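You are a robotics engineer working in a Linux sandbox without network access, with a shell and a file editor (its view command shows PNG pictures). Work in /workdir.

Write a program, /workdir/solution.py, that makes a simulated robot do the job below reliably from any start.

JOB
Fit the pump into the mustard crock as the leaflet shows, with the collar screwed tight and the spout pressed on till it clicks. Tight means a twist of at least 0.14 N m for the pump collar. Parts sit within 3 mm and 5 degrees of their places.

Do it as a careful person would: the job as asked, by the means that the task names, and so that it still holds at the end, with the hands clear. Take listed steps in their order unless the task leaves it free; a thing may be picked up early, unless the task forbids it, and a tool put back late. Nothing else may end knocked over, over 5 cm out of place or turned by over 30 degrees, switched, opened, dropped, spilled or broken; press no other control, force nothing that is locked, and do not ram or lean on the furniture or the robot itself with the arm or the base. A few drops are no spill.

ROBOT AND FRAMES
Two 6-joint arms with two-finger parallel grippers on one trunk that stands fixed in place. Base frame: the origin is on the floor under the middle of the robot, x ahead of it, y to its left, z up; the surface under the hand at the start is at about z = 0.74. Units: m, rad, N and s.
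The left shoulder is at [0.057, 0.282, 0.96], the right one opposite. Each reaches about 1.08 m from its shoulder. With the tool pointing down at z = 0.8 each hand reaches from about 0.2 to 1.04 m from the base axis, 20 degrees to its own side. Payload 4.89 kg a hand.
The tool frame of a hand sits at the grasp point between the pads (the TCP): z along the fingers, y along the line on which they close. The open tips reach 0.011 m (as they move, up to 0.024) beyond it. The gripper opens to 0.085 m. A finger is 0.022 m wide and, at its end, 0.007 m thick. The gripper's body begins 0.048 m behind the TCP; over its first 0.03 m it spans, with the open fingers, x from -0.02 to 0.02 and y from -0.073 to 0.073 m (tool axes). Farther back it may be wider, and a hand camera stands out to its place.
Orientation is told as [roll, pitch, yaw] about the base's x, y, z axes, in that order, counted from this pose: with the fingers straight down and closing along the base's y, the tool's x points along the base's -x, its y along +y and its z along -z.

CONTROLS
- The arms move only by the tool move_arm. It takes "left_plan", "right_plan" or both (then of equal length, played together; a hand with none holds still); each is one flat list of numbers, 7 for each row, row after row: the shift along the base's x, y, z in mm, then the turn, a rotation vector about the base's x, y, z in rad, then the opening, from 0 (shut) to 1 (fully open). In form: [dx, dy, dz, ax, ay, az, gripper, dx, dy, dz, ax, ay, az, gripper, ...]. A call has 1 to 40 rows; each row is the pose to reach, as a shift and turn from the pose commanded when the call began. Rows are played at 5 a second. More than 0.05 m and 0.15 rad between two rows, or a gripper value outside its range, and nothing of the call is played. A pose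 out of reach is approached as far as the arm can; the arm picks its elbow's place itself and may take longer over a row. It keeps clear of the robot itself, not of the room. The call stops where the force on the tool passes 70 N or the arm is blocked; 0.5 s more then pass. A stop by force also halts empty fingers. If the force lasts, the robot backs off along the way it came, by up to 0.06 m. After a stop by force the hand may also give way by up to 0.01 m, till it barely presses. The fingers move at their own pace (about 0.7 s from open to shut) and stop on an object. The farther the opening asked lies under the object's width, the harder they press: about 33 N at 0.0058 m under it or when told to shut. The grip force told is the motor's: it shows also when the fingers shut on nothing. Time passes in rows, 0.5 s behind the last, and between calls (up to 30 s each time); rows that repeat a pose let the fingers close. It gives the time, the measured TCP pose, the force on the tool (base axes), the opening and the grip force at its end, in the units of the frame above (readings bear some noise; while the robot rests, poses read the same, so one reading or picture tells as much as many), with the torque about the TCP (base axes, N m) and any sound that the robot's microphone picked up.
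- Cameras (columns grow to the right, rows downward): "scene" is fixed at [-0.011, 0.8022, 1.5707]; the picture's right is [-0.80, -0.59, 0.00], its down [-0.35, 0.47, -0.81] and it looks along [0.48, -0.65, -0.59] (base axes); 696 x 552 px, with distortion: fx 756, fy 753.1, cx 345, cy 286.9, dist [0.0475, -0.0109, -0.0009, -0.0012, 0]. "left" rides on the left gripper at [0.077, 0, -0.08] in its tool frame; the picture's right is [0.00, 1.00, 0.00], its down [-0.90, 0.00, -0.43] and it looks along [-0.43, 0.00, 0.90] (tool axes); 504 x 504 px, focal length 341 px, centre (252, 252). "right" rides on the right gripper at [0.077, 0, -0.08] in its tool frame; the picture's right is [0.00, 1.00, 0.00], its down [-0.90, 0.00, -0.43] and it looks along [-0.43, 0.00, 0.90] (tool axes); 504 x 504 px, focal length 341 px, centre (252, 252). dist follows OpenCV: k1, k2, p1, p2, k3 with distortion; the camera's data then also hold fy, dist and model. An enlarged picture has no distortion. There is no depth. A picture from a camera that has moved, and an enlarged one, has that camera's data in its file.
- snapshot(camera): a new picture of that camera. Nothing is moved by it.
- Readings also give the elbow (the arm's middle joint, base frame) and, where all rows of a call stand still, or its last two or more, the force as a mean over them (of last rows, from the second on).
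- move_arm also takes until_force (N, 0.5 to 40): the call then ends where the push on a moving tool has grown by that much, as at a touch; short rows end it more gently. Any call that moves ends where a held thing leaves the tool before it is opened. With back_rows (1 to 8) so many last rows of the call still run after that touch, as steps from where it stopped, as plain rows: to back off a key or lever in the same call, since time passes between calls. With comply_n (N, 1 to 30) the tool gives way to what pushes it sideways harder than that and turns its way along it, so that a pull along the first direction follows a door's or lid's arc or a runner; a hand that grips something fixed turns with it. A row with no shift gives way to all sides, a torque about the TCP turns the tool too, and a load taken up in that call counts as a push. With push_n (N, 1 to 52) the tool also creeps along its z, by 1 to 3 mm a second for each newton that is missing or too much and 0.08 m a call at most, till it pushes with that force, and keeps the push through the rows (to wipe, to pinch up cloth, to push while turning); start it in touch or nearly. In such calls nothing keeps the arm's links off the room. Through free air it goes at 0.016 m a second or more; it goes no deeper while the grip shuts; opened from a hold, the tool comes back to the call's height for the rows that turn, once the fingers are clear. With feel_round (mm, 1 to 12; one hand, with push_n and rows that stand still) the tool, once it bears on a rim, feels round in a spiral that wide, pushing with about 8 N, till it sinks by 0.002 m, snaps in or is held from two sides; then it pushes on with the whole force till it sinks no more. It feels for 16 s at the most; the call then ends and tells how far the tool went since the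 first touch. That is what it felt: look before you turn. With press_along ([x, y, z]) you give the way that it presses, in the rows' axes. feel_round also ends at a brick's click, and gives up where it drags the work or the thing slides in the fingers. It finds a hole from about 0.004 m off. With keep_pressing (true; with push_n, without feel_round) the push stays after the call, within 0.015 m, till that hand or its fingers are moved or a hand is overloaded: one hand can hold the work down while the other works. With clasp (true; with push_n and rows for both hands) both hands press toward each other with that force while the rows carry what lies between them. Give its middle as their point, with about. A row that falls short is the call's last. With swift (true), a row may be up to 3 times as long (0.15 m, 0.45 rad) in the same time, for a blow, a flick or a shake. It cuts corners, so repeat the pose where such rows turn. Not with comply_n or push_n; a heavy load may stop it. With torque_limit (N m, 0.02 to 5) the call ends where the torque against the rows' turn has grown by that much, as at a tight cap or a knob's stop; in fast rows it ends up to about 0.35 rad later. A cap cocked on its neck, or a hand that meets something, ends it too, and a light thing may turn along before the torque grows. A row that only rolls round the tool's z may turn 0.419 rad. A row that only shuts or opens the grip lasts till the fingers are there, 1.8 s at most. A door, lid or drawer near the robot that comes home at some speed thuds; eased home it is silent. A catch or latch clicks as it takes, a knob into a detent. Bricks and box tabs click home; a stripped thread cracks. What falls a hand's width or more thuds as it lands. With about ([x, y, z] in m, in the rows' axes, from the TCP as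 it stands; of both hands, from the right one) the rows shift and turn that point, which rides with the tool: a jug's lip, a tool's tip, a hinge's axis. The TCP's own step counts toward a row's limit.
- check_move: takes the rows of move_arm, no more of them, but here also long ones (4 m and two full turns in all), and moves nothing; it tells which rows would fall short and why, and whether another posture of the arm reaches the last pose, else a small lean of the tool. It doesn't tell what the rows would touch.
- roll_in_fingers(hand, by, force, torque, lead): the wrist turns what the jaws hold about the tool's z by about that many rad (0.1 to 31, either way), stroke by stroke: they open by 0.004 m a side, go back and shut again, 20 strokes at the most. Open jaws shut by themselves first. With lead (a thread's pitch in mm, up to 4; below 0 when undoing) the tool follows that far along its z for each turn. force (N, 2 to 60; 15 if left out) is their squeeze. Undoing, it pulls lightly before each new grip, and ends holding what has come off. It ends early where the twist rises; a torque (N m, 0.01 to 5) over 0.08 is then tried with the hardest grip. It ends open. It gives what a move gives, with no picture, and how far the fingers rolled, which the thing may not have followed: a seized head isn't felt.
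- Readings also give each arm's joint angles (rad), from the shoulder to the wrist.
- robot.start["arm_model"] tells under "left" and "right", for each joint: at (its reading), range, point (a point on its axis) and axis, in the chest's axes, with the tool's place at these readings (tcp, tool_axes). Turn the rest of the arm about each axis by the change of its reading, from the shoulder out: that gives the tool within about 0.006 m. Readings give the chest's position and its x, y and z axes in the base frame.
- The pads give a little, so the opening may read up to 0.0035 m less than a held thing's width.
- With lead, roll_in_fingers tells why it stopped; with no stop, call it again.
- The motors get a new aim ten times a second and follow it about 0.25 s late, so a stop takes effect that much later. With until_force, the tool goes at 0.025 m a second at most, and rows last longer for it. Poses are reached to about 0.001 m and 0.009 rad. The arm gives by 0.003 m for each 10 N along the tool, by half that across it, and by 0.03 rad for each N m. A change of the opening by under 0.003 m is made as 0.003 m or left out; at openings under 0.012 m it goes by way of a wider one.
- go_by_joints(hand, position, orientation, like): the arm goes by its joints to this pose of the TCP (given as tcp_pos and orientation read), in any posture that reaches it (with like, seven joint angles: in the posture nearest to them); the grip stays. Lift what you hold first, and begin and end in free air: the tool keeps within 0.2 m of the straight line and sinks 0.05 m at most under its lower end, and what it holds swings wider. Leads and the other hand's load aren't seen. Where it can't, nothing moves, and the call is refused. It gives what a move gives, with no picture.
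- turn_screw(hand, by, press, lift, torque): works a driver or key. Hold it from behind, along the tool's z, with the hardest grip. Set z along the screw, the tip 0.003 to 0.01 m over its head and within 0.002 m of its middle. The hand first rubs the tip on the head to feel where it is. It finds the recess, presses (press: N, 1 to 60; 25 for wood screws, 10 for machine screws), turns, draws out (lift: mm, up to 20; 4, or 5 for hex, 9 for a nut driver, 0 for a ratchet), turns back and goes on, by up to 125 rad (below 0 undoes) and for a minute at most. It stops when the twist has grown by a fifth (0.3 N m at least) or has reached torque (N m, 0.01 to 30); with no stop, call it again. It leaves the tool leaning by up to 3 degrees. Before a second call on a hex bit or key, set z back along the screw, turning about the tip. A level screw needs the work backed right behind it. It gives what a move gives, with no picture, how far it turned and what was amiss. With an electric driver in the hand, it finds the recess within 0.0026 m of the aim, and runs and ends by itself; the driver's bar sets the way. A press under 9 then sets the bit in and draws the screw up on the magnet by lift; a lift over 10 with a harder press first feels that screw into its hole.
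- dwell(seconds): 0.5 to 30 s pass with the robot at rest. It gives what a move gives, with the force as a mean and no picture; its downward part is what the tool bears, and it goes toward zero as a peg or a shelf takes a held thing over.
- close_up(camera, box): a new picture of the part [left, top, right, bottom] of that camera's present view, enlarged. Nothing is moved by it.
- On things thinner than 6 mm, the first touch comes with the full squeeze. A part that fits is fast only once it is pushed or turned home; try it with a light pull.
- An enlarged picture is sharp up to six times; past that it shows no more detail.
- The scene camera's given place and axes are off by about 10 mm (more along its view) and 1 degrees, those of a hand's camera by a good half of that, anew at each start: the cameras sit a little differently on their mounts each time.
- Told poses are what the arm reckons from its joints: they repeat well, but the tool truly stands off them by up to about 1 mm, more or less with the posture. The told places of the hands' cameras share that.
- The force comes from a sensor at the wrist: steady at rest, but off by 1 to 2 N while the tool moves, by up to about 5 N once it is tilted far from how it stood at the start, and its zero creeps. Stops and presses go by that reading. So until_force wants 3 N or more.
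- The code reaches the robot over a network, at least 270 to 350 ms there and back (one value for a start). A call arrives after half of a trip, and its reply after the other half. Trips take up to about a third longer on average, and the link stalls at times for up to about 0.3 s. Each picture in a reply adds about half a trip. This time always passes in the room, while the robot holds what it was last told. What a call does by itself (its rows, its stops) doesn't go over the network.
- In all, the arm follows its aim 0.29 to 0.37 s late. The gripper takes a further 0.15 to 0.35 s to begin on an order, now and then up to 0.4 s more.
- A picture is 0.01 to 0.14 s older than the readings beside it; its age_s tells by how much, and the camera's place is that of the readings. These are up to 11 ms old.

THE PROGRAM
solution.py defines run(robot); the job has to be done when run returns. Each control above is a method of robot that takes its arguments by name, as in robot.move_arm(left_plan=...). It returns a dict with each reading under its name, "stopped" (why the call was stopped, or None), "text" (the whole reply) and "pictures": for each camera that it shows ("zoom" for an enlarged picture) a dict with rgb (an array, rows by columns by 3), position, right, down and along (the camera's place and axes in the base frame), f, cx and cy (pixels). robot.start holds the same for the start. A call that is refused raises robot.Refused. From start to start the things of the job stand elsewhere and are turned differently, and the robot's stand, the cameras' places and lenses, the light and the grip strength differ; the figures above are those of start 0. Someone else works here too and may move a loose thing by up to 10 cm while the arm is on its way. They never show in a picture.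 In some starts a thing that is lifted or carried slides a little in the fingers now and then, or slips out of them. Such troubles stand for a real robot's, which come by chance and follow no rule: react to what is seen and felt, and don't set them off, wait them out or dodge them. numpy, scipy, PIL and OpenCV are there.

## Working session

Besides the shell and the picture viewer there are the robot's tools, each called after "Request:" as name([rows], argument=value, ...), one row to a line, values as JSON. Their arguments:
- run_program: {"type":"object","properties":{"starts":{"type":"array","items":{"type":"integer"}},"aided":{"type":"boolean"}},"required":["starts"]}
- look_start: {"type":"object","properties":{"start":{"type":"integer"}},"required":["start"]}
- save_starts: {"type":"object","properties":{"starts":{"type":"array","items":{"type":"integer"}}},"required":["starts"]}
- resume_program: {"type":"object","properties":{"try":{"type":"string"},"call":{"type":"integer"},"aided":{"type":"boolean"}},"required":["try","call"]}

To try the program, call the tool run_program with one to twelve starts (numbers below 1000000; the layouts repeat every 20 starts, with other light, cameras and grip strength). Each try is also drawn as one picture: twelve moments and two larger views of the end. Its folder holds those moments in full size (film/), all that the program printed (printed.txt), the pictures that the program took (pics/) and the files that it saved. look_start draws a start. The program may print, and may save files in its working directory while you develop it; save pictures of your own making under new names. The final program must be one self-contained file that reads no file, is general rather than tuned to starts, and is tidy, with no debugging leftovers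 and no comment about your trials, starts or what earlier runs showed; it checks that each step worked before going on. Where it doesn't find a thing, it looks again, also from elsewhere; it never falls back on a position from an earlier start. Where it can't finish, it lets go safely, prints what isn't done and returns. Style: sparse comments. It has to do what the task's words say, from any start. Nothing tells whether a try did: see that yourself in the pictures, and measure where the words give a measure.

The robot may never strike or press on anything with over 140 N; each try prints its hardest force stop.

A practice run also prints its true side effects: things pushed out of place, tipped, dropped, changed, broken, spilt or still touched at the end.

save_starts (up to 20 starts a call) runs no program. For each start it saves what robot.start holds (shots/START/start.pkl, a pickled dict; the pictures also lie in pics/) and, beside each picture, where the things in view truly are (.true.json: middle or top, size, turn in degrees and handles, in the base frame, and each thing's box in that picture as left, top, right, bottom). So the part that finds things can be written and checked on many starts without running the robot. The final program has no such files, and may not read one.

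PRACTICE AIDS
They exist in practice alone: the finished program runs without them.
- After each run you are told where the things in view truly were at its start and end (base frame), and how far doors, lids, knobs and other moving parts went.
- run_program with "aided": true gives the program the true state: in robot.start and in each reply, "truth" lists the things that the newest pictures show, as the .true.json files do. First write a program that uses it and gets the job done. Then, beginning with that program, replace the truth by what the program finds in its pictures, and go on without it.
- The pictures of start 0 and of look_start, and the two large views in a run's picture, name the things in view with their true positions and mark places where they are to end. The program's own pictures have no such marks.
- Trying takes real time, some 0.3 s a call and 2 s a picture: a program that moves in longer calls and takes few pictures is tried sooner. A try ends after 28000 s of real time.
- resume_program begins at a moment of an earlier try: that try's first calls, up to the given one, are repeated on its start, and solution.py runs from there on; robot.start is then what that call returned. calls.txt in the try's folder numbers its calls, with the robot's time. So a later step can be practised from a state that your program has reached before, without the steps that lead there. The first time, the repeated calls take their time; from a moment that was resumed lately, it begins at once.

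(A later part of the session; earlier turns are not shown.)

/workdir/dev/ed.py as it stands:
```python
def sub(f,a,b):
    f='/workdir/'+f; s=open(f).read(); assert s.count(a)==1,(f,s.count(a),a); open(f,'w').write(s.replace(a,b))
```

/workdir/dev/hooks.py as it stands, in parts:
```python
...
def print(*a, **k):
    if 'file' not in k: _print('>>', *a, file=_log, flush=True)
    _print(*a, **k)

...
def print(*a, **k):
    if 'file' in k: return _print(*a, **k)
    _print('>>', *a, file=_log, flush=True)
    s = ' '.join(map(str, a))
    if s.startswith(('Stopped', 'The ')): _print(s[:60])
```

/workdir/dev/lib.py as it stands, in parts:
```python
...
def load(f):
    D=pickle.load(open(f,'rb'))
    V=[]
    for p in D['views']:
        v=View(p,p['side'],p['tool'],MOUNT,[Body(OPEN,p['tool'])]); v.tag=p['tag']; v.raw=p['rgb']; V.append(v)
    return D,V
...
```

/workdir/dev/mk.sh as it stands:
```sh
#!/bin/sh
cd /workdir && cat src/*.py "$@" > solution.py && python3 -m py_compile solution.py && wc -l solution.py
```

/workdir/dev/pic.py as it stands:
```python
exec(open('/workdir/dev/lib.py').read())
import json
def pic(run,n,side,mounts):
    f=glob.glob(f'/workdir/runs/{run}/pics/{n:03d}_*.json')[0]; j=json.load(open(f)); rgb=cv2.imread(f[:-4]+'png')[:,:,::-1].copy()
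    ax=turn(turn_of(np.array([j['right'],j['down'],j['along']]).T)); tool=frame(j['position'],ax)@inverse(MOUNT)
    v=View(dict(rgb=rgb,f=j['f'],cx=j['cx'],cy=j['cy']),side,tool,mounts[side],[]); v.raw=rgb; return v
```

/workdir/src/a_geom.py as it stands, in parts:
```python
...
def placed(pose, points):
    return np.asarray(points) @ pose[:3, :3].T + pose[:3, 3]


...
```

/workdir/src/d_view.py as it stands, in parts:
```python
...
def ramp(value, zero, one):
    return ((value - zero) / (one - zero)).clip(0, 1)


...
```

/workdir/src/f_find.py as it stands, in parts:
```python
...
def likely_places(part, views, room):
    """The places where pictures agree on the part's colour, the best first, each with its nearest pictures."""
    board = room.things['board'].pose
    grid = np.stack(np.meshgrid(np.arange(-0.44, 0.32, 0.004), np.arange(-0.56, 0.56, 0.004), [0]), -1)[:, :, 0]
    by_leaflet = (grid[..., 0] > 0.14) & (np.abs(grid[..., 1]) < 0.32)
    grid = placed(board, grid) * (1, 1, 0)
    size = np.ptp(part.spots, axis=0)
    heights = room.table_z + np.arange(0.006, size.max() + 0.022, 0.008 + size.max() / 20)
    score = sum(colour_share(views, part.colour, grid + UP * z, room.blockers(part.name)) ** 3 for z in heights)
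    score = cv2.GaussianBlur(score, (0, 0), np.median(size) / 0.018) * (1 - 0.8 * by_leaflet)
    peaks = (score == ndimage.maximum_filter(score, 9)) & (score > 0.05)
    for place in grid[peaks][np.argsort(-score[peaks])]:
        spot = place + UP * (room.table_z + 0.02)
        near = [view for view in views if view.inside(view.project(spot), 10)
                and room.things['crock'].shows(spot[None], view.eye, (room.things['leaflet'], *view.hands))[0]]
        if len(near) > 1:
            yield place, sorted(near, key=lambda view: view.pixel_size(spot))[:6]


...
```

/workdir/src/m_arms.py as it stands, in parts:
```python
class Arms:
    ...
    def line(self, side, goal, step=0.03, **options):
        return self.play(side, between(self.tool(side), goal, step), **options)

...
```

View /tmp/a.png

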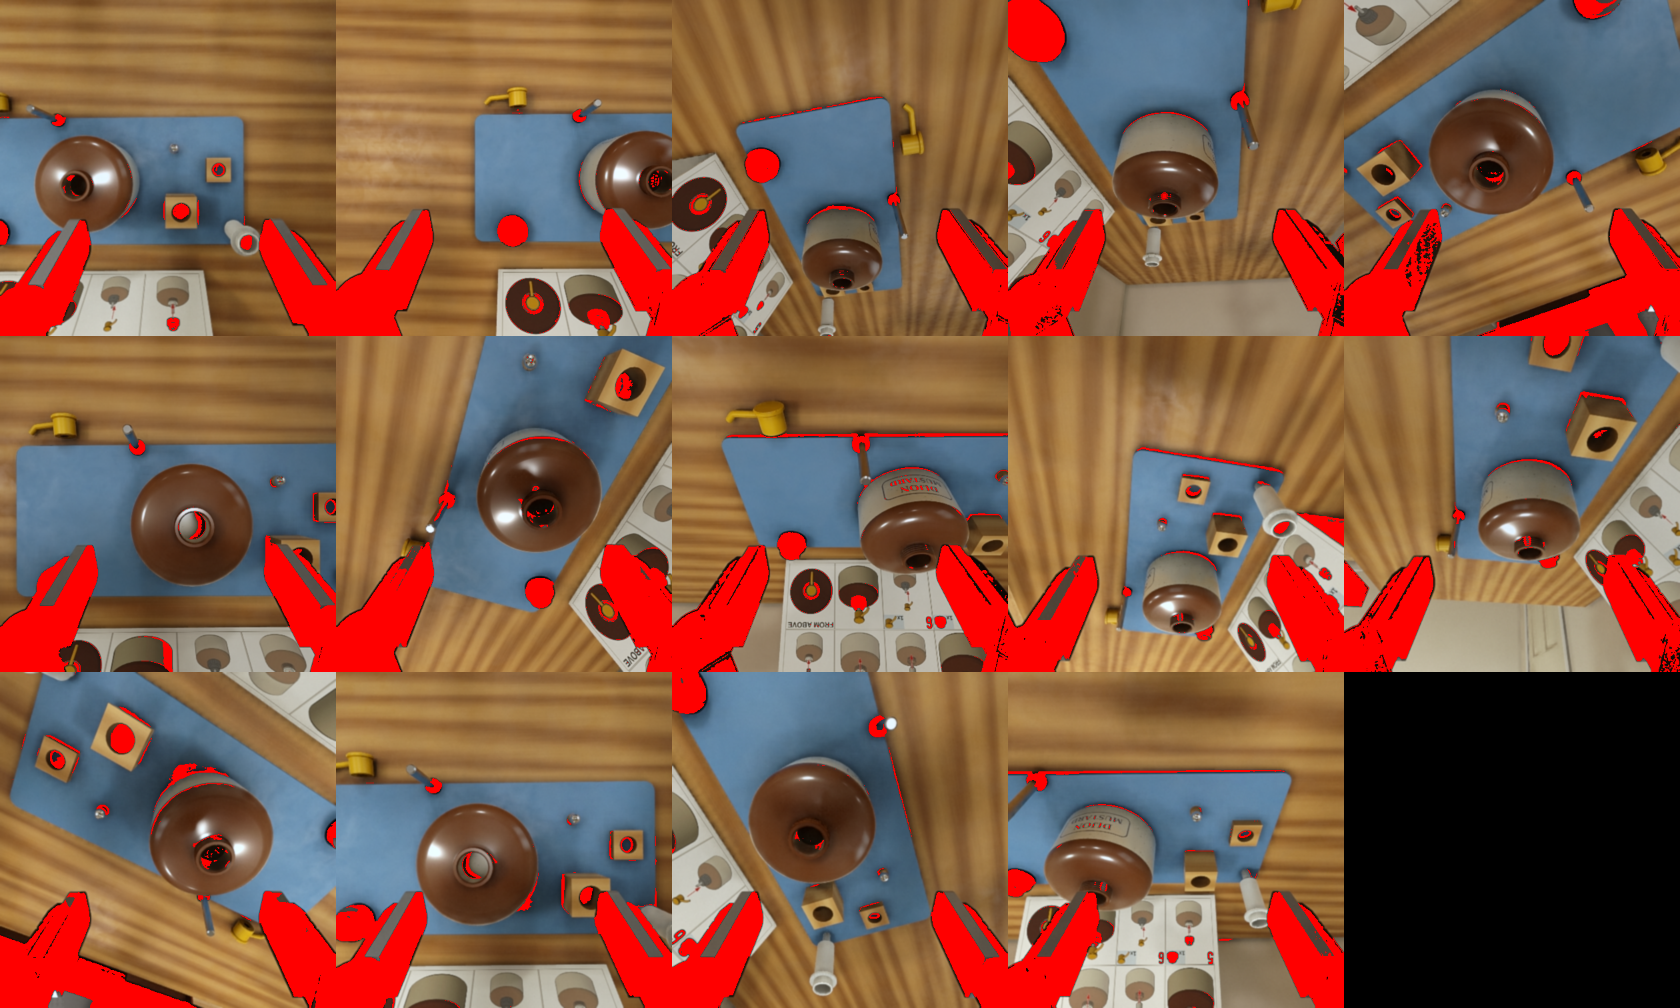

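```bash
cd /workdir; python3 - <<'E'
import json,glob
f=sorted(glob.glob('shots/0/pics/*scene*.true.json')); print(f)
d=json.load(open(f[0])); 
for t in (d if isinstance(d,list) else d.get('things',d)): print(str(t)[:260])
E
cat > /tmp/t4.py <<'E'
exec(open('/workdir/dev/rs.py').read().split("if __name__")[0])
ims=[]
for run in sorted(glob.glob('/workdir/runs/040_start6*'))[:12]:
    run=run.split('/')[-1]
    fs=[f for f in sorted(glob.glob(f'/workdir/runs/{run}/pics/000_scene.json'))]
    j=json.load(open(fs[0])); im=cv2.imread(fs[0][:-5]+'.png')
    P=np.array(j['position']);R=np.array([j['right'],j['down'],j['along']])
    xs=np.arange(0.0,1.0,0.002); ys=np.arange(-0.7,0.7,0.002)
    g=np.stack(np.meshgrid(ys[::-1],xs[::-1]),-1); pts=np.dstack([g[...,1],g[...,0],0*g[...,0]+0.74])
    l=(pts-P)@R.T; px=(l[...,:2]/l[...,2:]*j['f']+[j['cx'],j['cy']]).astype(np.float32)
    o=cv2.remap(im,px,None,cv2.INTER_LINEAR)
    for x in (0.1,0.2,0.3): cv2.line(o,(0,int((1-x)/0.002)),(700,int((1-x)/0.002)),(0,0,255),1)
    ims.append(cv2.resize(o,(420,300),interpolation=cv2.INTER_AREA))
cv2.imwrite('/tmp/a.png',np.vstack([np.hstack(ims[i:i+4]) for i in range(0,12,4)]))
E
python3 /tmp/t4.py
```

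```text
['shots/0/pics/000_scene.true.json']
{'name': 'pump barrel', 'centre': [0.657, 0.18, 0.805], 'size': [0.042, 0.042, 0.107], 'yaw': 132.0, 'tilt': 0, 'foot_top_z': [0.752, 0.859], 'box': [212, 315, 242, 377]}
{'name': 'valve ball', 'centre': [0.532, 0.125, 0.767], 'size': [0.016, 0.016, 0.016], 'yaw': -90.0, 'tilt': 0, 'foot_top_z': [0.759, 0.775], 'box': [311, 376, 322, 386]}
{'name': 'pump plunger', 'centre': [0.526, 0.229, 0.798], 'size': [0.024, 0.024, 0.092], 'yaw': -143.0, 'tilt': 0, 'foot_top_z': [0.752, 0.844], 'box': [266, 381, 283, 436]}
{'name': 'pump collar', 'centre': [0.638, -0.191, 0.769], 'size': [0.054, 0.054, 0.035], 'yaw': 14.0, 'tilt': 0, 'foot_top_z': [0.752, 0.787], 'box': [362, 251, 392, 280]}
{'name': 'pump spout', 'centre': [0.509, -0.21, 0.767], 'size': [0.036, 0.083, 0.03], 'yaw': 101.0, 'tilt': 0, 'foot_top_z': [0.752, 0.782], 'box': [420, 275, 466, 300]}
{'name': 'mustard crock', 'centre': [0.592, -0.015, 0.809], 'size': [0.15, 0.15, 0.115], 'yaw': -90.0, 'tilt': 0, 'foot_top_z': [0.752, 0.867], 'box': [294, 260, 386, 355]}
{'name': 'blue prep board', 'centre': [0.592, -0.015, 0.771], 'size': [0.54, 0.24, 0.062], 'yaw': -90.0, 'tilt': 0, 'foot_top_z': [0.74, 0.802], 'box': [176, 240, 476, 460]}
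```

View /tmp/a.png

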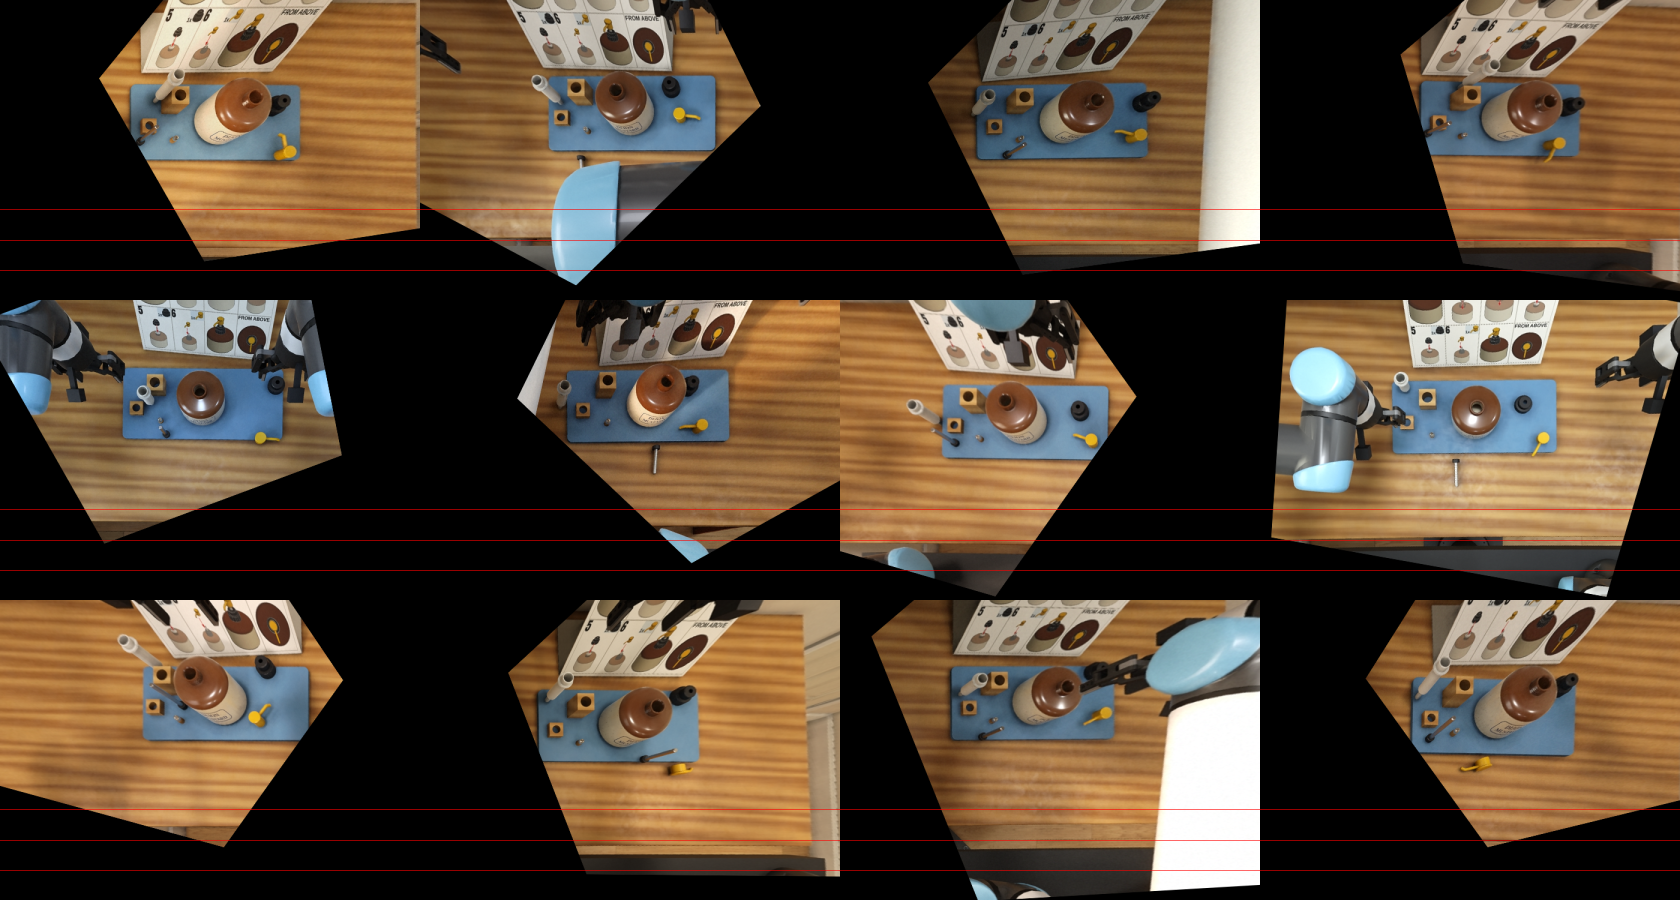

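```bash
cd /workdir; python3 - <<'E'
exec(open('dev/ed.py').read())
sub('src/f_find.py',"""    grid = placed(board, grid) * (1, 1, 0)
    size""","""    grid = placed(board, grid) * (1, 1, 0)
    # The leaflet's print and the robot's own body show the parts' colours too.
    trust = np.where(by_leaflet, 0.2, 1) * ramp(grid[..., 0], 0.2, 0.3)
    size""")
sub('src/f_find.py',"np.median(size) / 0.018) * (1 - 0.8 * by_leaflet)","np.median(size) / 0.018) * trust")
E
dev/mk.sh; (OMP_NUM_THREADS=1 timeout 550 python3 dev/rs.py x runs/040_start629 runs/040_start63* runs/040_start62[0-3] > /tmp/o1 2>&1 &  OMP_NUM_THREADS=1 timeout 550 python3 dev/rs.py x runs/040_start62[4-8] runs/*_start2023 > /tmp/o2 2>&1; wait); cat /tmp/o1 /tmp/o2
```

```text
1774 solution.py
040_start629 | bar 0.91/0.00 | spo 0.89/0.68 | col 0.87/0.00 | plu 0.92/0.68 | bal 0.77/0.00 [-60.22 139.79  21.37] 15s
040_start630 | bar 0.89/0.00 | spo 0.88/0.00 | col 0.89/0.00 | plu 0.91/0.69 | bal 0.79/0.00 [-59.96 139.55  21.37] 16s
040_start631 | bar 0.90/0.00 | spo 0.89/0.65 | col 0.84/0.00 | plu 0.92/0.56 | bal 0.74/0.60 [-60.27 139.77  21.37] 21s
040_start620 | bar 0.82/0.47 | spo 0.85/0.00 | col 0.87/0.00 | plu 0.84/0.00 | bal 0.76/0.00 [-59.78 140.51  21.37] 23s
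040_start621 | bar 0.89/0.58 | spo 0.86/0.00 | col 0.87/0.00 | plu 0.79/0.52 | bal 0.78/0.00 [-60.22 139.75  21.37] 14s
040_start622 | bar 0.88/0.57 | spo 0.83/0.00 | col 0.86/0.00 | plu 0.90/0.64 | bal 0.77/0.00 [-60.27 140.33  21.37] 19s
040_start623 | bar 0.84/0.54 | spo 0.84/0.00 | col 0.87/0.00 | plu 0.88/0.72 | bal 0.72/0.55 [-60.54 139.16  21.37] 28s
040_start624 | bar 0.89/0.49 | spo 0.88/0.00 | col 0.89/0.00 | plu 0.90/0.59 | bal 0.72/0.59 [-60.42 139.6   21.37] 19s
040_start625 | bar 0.89/0.49 | spo 0.88/0.00 | col 0.87/0.00 | plu 0.75/0.51 | bal 0.79/0.00 [-60.23 139.5   21.37] 16s
040_start626 | bar 0.89/0.00 | spo 0.85/0.00 | col 0.86/0.00 | plu 0.89/0.00 | bal 0.74/0.25 [-59.93 139.81  21.37] 23s
040_start627 | bar 0.87/0.00 | spo 0.80/0.00 | col 0.86/0.00 | plu 0.82/0.51 | bal 0.74/0.62 [-59.57 140.51  21.37] 11s
040_start628 | bar 0.89/0.56 | spo 0.86/0.00 | col 0.87/0.00 | plu 0.86/0.61 | bal 0.70/0.60 [-59.52 140.21  21.37] 26s
030_start2023 | bar 0.84/0.56 | spo 0.84/0.00 | col 0.87/0.00 | plu 0.87/0.65 | bal 0.68/0.57 [-60.37 140.32  21.37] 28s
031_start2023 | bar 0.84/0.53 | spo 0.83/0.00 | col 0.87/0.00 | plu 0.87/0.61 | bal 0.68/0.55 [-60.35 140.2   21.37] 28s
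```

Request:
run_program(starts=[3000,3001,3002,3003,3004,3005,3006,3007,3008,3009,3010,3011], aided=false)

```text
start 3000: the program ran to its end; ended at 542 s after 261 calls; force stops 0; side effects: none; picture: runs/041_start3000/film.png
truly, at the start (base frame, m): pump barrel middle [0.657, 0.18, 0.805], turned 132.0 degrees; valve ball middle [0.532, 0.125, 0.767], turned -90.0 degrees; pump plunger middle [0.526, 0.229, 0.798], turned -143.0 degrees; pump collar middle [0.638, -0.191, 0.769], turned 14.0 degrees; pump spout middle [0.509, -0.211, 0.767], turned 101.0 degrees; mustard crock middle [0.592, -0.015, 0.809], turned -90.0 degrees
truly, at the end (base frame, m): pump barrel middle [0.592, -0.015, 0.828], turned 132.0 degrees; valve ball middle [0.592, -0.015, 0.81], turned -125.0 degrees; pump plunger middle [0.592, -0.015, 0.873], turned -144.0 degrees; pump collar middle [0.592, -0.015, 0.872], turned 22.0 degrees; pump spout middle [0.569, -0.015, 0.92], turned -90.0 degrees
The pump is fitted.

start 3001: the program ran to its end; ended at 701 s after 335 calls; force stops 0; side effects: none; picture: runs/041_start3001/film.png
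truly, at the start (base frame, m): pump barrel middle [0.625, 0.212, 0.805], turned -106.0 degrees; valve ball middle [0.532, 0.125, 0.767], turned -90.0 degrees; pump plunger middle [0.407, 0.148, 0.749], turned 70.0 degrees; pump collar middle [0.667, -0.145, 0.769], turned 16.0 degrees; pump spout middle [0.571, -0.198, 0.767], turned -7.0 degrees; mustard crock middle [0.592, -0.015, 0.809], turned -90.0 degrees; mustard pump leaflet middle [0.834, 0.063, 0.873], turned -92.0 degrees; blue prep board middle [0.592, -0.015, 0.771], turned -90.0 degrees
truly, at the end (base frame, m): pump plunger middle [0.592, -0.016, 0.873], turned 47.0 degrees; pump collar middle [0.592, -0.016, 0.872], turned 34.0 degrees; pump spout middle [0.568, -0.016, 0.92], turned -90.0 degrees
plunger: it slipped out of the fingers
The pump is fitted.

start 3002: the program ran to its end; ended at 535 s after 259 calls; force stops 0; side effects: none; picture: runs/041_start3002/film.png
truly, at the start (base frame, m): pump barrel middle [0.623, 0.262, 0.793], turned 62.0 degrees; valve ball middle [0.532, 0.125, 0.767], turned -90.0 degrees; pump plunger middle [0.483, 0.165, 0.798], turned -34.0 degrees; pump collar middle [0.643, -0.266, 0.769], turned -114.0 degrees; pump spout middle [0.539, -0.207, 0.767], turned 163.0 degrees; mustard crock middle [0.592, -0.015, 0.809], turned -90.0 degrees; blue prep board middle [0.592, -0.015, 0.771], turned -90.0 degrees
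truly, at the end (base frame, m): pump barrel middle [0.593, -0.015, 0.828], turned 60.0 degrees; valve ball middle [0.593, -0.015, 0.81], turned -148.0 degrees; pump plunger middle [0.593, -0.015, 0.873], turned -34.0 degrees; pump collar middle [0.592, -0.015, 0.872], turned -106.0 degrees; pump spout middle [0.569, -0.015, 0.92], turned -90.0 degrees
The pump is fitted.

start 3003: the program ran to its end; ended at 635 s after 310 calls; force stops 0; side effects: none; picture: runs/041_start3003/film.png
truly, at the start (base frame, m): pump barrel middle [0.691, 0.03, 0.805], turned 41.0 degrees; valve ball middle [0.532, 0.025, 0.767], turned -90.0 degrees; pump plunger middle [0.539, 0.138, 0.798], turned -131.0 degrees; pump collar middle [0.631, -0.326, 0.769], turned 65.0 degrees; pump spout middle [0.485, -0.263, 0.767], turned -113.0 degrees; mustard crock middle [0.592, -0.115, 0.809], turned -90.0 degrees; blue prep board middle [0.592, -0.115, 0.771], turned -90.0 degrees
truly, at the end (base frame, m): pump barrel middle [0.592, -0.115, 0.828], turned 41.0 degrees; pump plunger middle [0.593, -0.115, 0.873], turned -131.0 degrees; pump collar middle [0.592, -0.115, 0.872], turned -9.0 degrees; pump spout middle [0.569, -0.115, 0.92], turned -90.0 degrees
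collar: it is not where it was
The pump is fitted.

start 3004: the program ran to its end; ended at 527 s after 259 calls; force stops 0; side effects: none; picture: runs/041_start3004/film.png
truly, at the start (base frame, m): pump barrel middle [0.642, 0.207, 0.805], turned -90.0 degrees; valve ball middle [0.582, 0.175, 0.767], turned -90.0 degrees; pump plunger middle [0.536, 0.155, 0.798], turned 54.0 degrees; pump collar middle [0.702, -0.21, 0.769], turned -171.0 degrees; pump spout middle [0.522, -0.182, 0.767], turned -3.0 degrees; mustard crock middle [0.642, 0.035, 0.809], turned -90.0 degrees
truly, at the end (base frame, m): pump barrel middle [0.642, 0.035, 0.828], turned -90.0 degrees; valve ball middle [0.642, 0.035, 0.81], turned -96.0 degrees; pump plunger middle [0.642, 0.035, 0.873], turned 54.0 degrees; pump collar middle [0.642, 0.035, 0.872], turned -166.0 degrees; pump spout middle [0.619, 0.034, 0.92], turned -90.0 degrees
The pump is fitted.

start 3005: the program ran to its end; ended at 567 s after 262 calls; force stops 0; side effects: none; picture: runs/041_start3005/film.png
truly, at the start (base frame, m): pump barrel middle [0.646, 0.226, 0.793], turned 161.0 degrees; valve ball middle [0.582, 0.075, 0.767], turned -90.0 degrees; pump plunger middle [0.46, -0.087, 0.749], turned -93.0 degrees; pump collar middle [0.698, -0.194, 0.769], turned -109.0 degrees; pump spout middle [0.561, -0.201, 0.767], turned -179.0 degrees; mustard crock middle [0.642, -0.065, 0.809], turned -90.0 degrees; blue prep board middle [0.642, -0.065, 0.771], turned -90.0 degrees; mustard pump leaflet middle [0.893, -0.107, 0.873], turned -86.0 degrees
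truly, at the end (base frame, m): pump barrel middle [0.642, -0.066, 0.828], turned 160.0 degrees; valve ball middle [0.642, -0.066, 0.81], turned 22.0 degrees; pump plunger middle [0.642, -0.066, 0.873], turned -139.0 degrees; pump collar middle [0.642, -0.065, 0.872], turned -73.0 degrees; pump spout middle [0.618, -0.066, 0.92], turned -90.0 degrees
The pump is fitted.

start 3006: the program ran to its end; ended at 630 s after 312 calls; force stops 0; side effects: none; picture: runs/041_start3006/film.png
truly, at the start (base frame, m): pump barrel middle [0.588, 0.365, 0.793], turned -71.0 degrees; valve ball middle [0.532, 0.225, 0.767], turned -90.0 degrees; pump plunger middle [0.518, 0.307, 0.798], turned 73.0 degrees; pump collar middle [0.623, -0.097, 0.769], turned -159.0 degrees; pump spout middle [0.532, -0.117, 0.767], turned 160.0 degrees; mustard crock middle [0.592, 0.085, 0.809], turned -90.0 degrees; blue prep board middle [0.592, 0.085, 0.771], turned -90.0 degrees
truly, at the end (base frame, m): pump plunger middle [0.591, 0.084, 0.873], turned 73.0 degrees; pump collar middle [0.592, 0.084, 0.872], turned -148.0 degrees; pump spout middle [0.568, 0.084, 0.92], turned -90.0 degrees
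spout: it is not where it was
The pump is fitted.

start 3007: the program ran to its end; ended at 550 s after 260 calls; force stops 0; side effects: none; picture: runs/041_start3007/film.png
truly, at the start (base frame, m): pump barrel middle [0.682, 0.208, 0.805], turned -180.0 degrees; valve ball middle [0.532, 0.125, 0.767], turned -90.0 degrees; pump plunger middle [0.407, 0.046, 0.749], turned 70.0 degrees; pump collar middle [0.628, -0.174, 0.769], turned 175.0 degrees; pump spout middle [0.495, -0.222, 0.767], turned -119.0 degrees; mustard crock middle [0.592, -0.015, 0.809], turned -90.0 degrees; blue prep board middle [0.592, -0.015, 0.771], turned -90.0 degrees
truly, at the end (base frame, m): pump barrel middle [0.593, -0.015, 0.828], turned 180.0 degrees; valve ball middle [0.593, -0.015, 0.81], turned -90.0 degrees; pump plunger middle [0.592, -0.015, 0.873], turned -135.0 degrees; pump collar middle [0.592, -0.015, 0.872], turned 171.0 degrees; pump spout middle [0.569, -0.015, 0.92], turned -90.0 degrees
The pump is fitted.

start 3008: the program ran to its end; ended at 553 s after 260 calls; force stops 0; side effects: none; picture: runs/041_start3008/film.png
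truly, at the start (base frame, m): pump barrel middle [0.739, 0.124, 0.805], turned 95.0 degrees; valve ball middle [0.582, 0.075, 0.767], turned -90.0 degrees; pump plunger middle [0.629, 0.067, 0.798], turned 86.0 degrees; pump collar middle [0.748, -0.203, 0.769], turned -85.0 degrees; pump spout middle [0.597, -0.195, 0.767], turned 53.0 degrees; mustard crock middle [0.642, -0.065, 0.809], turned -90.0 degrees; blue prep board middle [0.642, -0.065, 0.771], turned -90.0 degrees; mustard pump leaflet middle [0.9, -0.096, 0.873], turned -88.0 degrees
truly, at the end (base frame, m): pump barrel middle [0.642, -0.064, 0.828], turned 90.0 degrees; valve ball middle [0.642, -0.064, 0.81], turned 103.0 degrees; pump plunger middle [0.642, -0.065, 0.873], turned 79.0 degrees; pump collar middle [0.642, -0.065, 0.872], turned -82.0 degrees; pump spout middle [0.619, -0.065, 0.92], turned -90.0 degrees
The pump is fitted.

start 3009: the program ran to its end; ended at 538 s after 261 calls; force stops 0; side effects: none; picture: runs/041_start3009/film.png
truly, at the start (base frame, m): pump barrel middle [0.675, 0.277, 0.805], turned -81.0 degrees; valve ball middle [0.532, 0.175, 0.767], turned -90.0 degrees; pump plunger middle [0.478, -0.041, 0.798], turned -87.0 degrees; pump collar middle [0.688, -0.164, 0.769], turned 144.0 degrees; pump spout middle [0.445, -0.177, 0.752], turned -70.0 degrees; mustard crock middle [0.592, 0.035, 0.809], turned -90.0 degrees; blue prep board middle [0.592, 0.035, 0.771], turned -90.0 degrees; mustard pump leaflet middle [0.861, 0.019, 0.873], turned -90.0 degrees
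truly, at the end (base frame, m): pump barrel middle [0.593, 0.036, 0.828], turned -81.0 degrees; valve ball middle [0.593, 0.036, 0.81], turned -93.0 degrees; pump plunger middle [0.592, 0.035, 0.873], turned -82.0 degrees; pump collar middle [0.592, 0.035, 0.872], turned 153.0 degrees; pump spout middle [0.569, 0.035, 0.92], turned -90.0 degrees
The pump is fitted.

start 3010: the program ran to its end; ended at 635 s after 308 calls; force stops 0; side effects: none; picture: runs/041_start3010/film.png
truly, at the start (base frame, m): pump barrel middle [0.67, 0.278, 0.805], turned -176.0 degrees; valve ball middle [0.582, 0.175, 0.767], turned -90.0 degrees; pump plunger middle [0.53, 0.209, 0.798], turned -1.0 degrees; pump collar middle [0.738, -0.16, 0.769], turned -13.0 degrees; pump spout middle [0.586, -0.154, 0.767], turned -151.0 degrees; mustard crock middle [0.642, 0.035, 0.809], turned -90.0 degrees; blue prep board middle [0.642, 0.035, 0.771], turned -90.0 degrees
truly, at the end (base frame, m): pump plunger middle [0.642, 0.035, 0.873], turned -1.0 degrees; pump collar middle [0.642, 0.034, 0.872], turned -5.0 degrees; pump spout middle [0.619, 0.035, 0.92], turned -90.0 degrees
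spout: it is not where it was
The pump is fitted.

start 3011: the program ran to its end; ended at 542 s after 261 calls; force stops 0; side effects: none; picture: runs/041_start3011/film.png
truly, at the start (base frame, m): pump barrel middle [0.646, 0.193, 0.805], turned -131.0 degrees; valve ball middle [0.532, 0.075, 0.767], turned -90.0 degrees; pump plunger middle [0.513, 0.153, 0.798], turned -96.0 degrees; pump collar middle [0.684, -0.267, 0.769], turned 84.0 degrees; pump spout middle [0.43, -0.001, 0.752], turned -96.0 degrees; mustard crock middle [0.592, -0.065, 0.809], turned -90.0 degrees; blue prep board middle [0.592, -0.065, 0.771], turned -90.0 degrees; mustard pump leaflet middle [0.863, -0.073, 0.873], turned -88.0 degrees
truly, at the end (base frame, m): pump barrel middle [0.592, -0.066, 0.828], turned -130.0 degrees; valve ball middle [0.592, -0.066, 0.81], turned -18.0 degrees; pump plunger middle [0.592, -0.066, 0.873], turned -97.0 degrees; pump collar middle [0.592, -0.066, 0.872], turned 92.0 degrees; pump spout middle [0.568, -0.066, 0.92], turned -90.0 degrees
The pump is fitted.
```

```bash
cd /workdir; cp solution.py dev/good4.py; cat dev/balls.py; python3 dev/balls.py 041; tail -45 runs/041_start3003/calls.txt | cut -c1-200
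```

```text
import cv2,glob,json,numpy as np,sys
ims=[]
for d in sorted(glob.glob('/workdir/runs/%s_start*'%sys.argv[1])):
    c=[f for f in sorted(glob.glob(d+'/pics/*zoom.json')) if json.load(open(f))['along'][2]<-0.995 and json.load(open(f))['f']>1200 and json.load(open(f))['position'][2]>1.05]
    im=cv2.resize(cv2.imread(c[-1][:-4]+'png'),(250,250)); im=((im/255.)**0.6*255).astype(np.uint8); cv2.putText(im,d[-4:]+' n%d'%len(c),(5,22),0,0.7,(0,0,255),2); ims.append(im)
while len(ims)%6: ims.append(ims[0]*0)
cv2.imwrite('/tmp/a.png',np.vstack([np.hstack(ims[i:i+6]) for i in range(0,len(ims),6)]))
266 554.3 s move_arm
267 554.6 s close_up
268 556.1 s move_arm
269 559.0 s move_arm
270 559.3 s close_up
271 561.9 s move_arm
272 564.3 s move_arm
273 564.7 s check_move
274 570.1 s move_arm
275 570.5 s check_move
276 574.4 s move_arm
277 574.8 s close_up
278 575.4 s close_up
279 579.5 s move_arm
280 579.9 s close_up
281 580.4 s close_up
282 583.1 s move_arm
283 585.6 s move_arm
284 587.6 s move_arm
285 589.2 s move_arm
286 590.9 s move_arm
287 591.2 s close_up
288 591.7 s close_up
289 593.7 s check_move
290 597.6 s move_arm
291 597.9 s check_move
292 599.9 s move_arm
293 600.3 s close_up
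294 601.8 s move_arm
295 604.6 s move_arm
296 605.0 s close_up
297 607.6 s move_arm
298 608.9 s move_arm
299 613.8 s move_arm
300 616.6 s move_arm
301 618.5 s move_arm
302 620.1 s move_arm
303 620.5 s check_move
304 624.4 s move_arm
305 624.7 s close_up
306 625.2 s close_up
307 627.4 s check_move
308 631.2 s move_arm
309 631.6 s check_move
310 634.7 s move_arm
```

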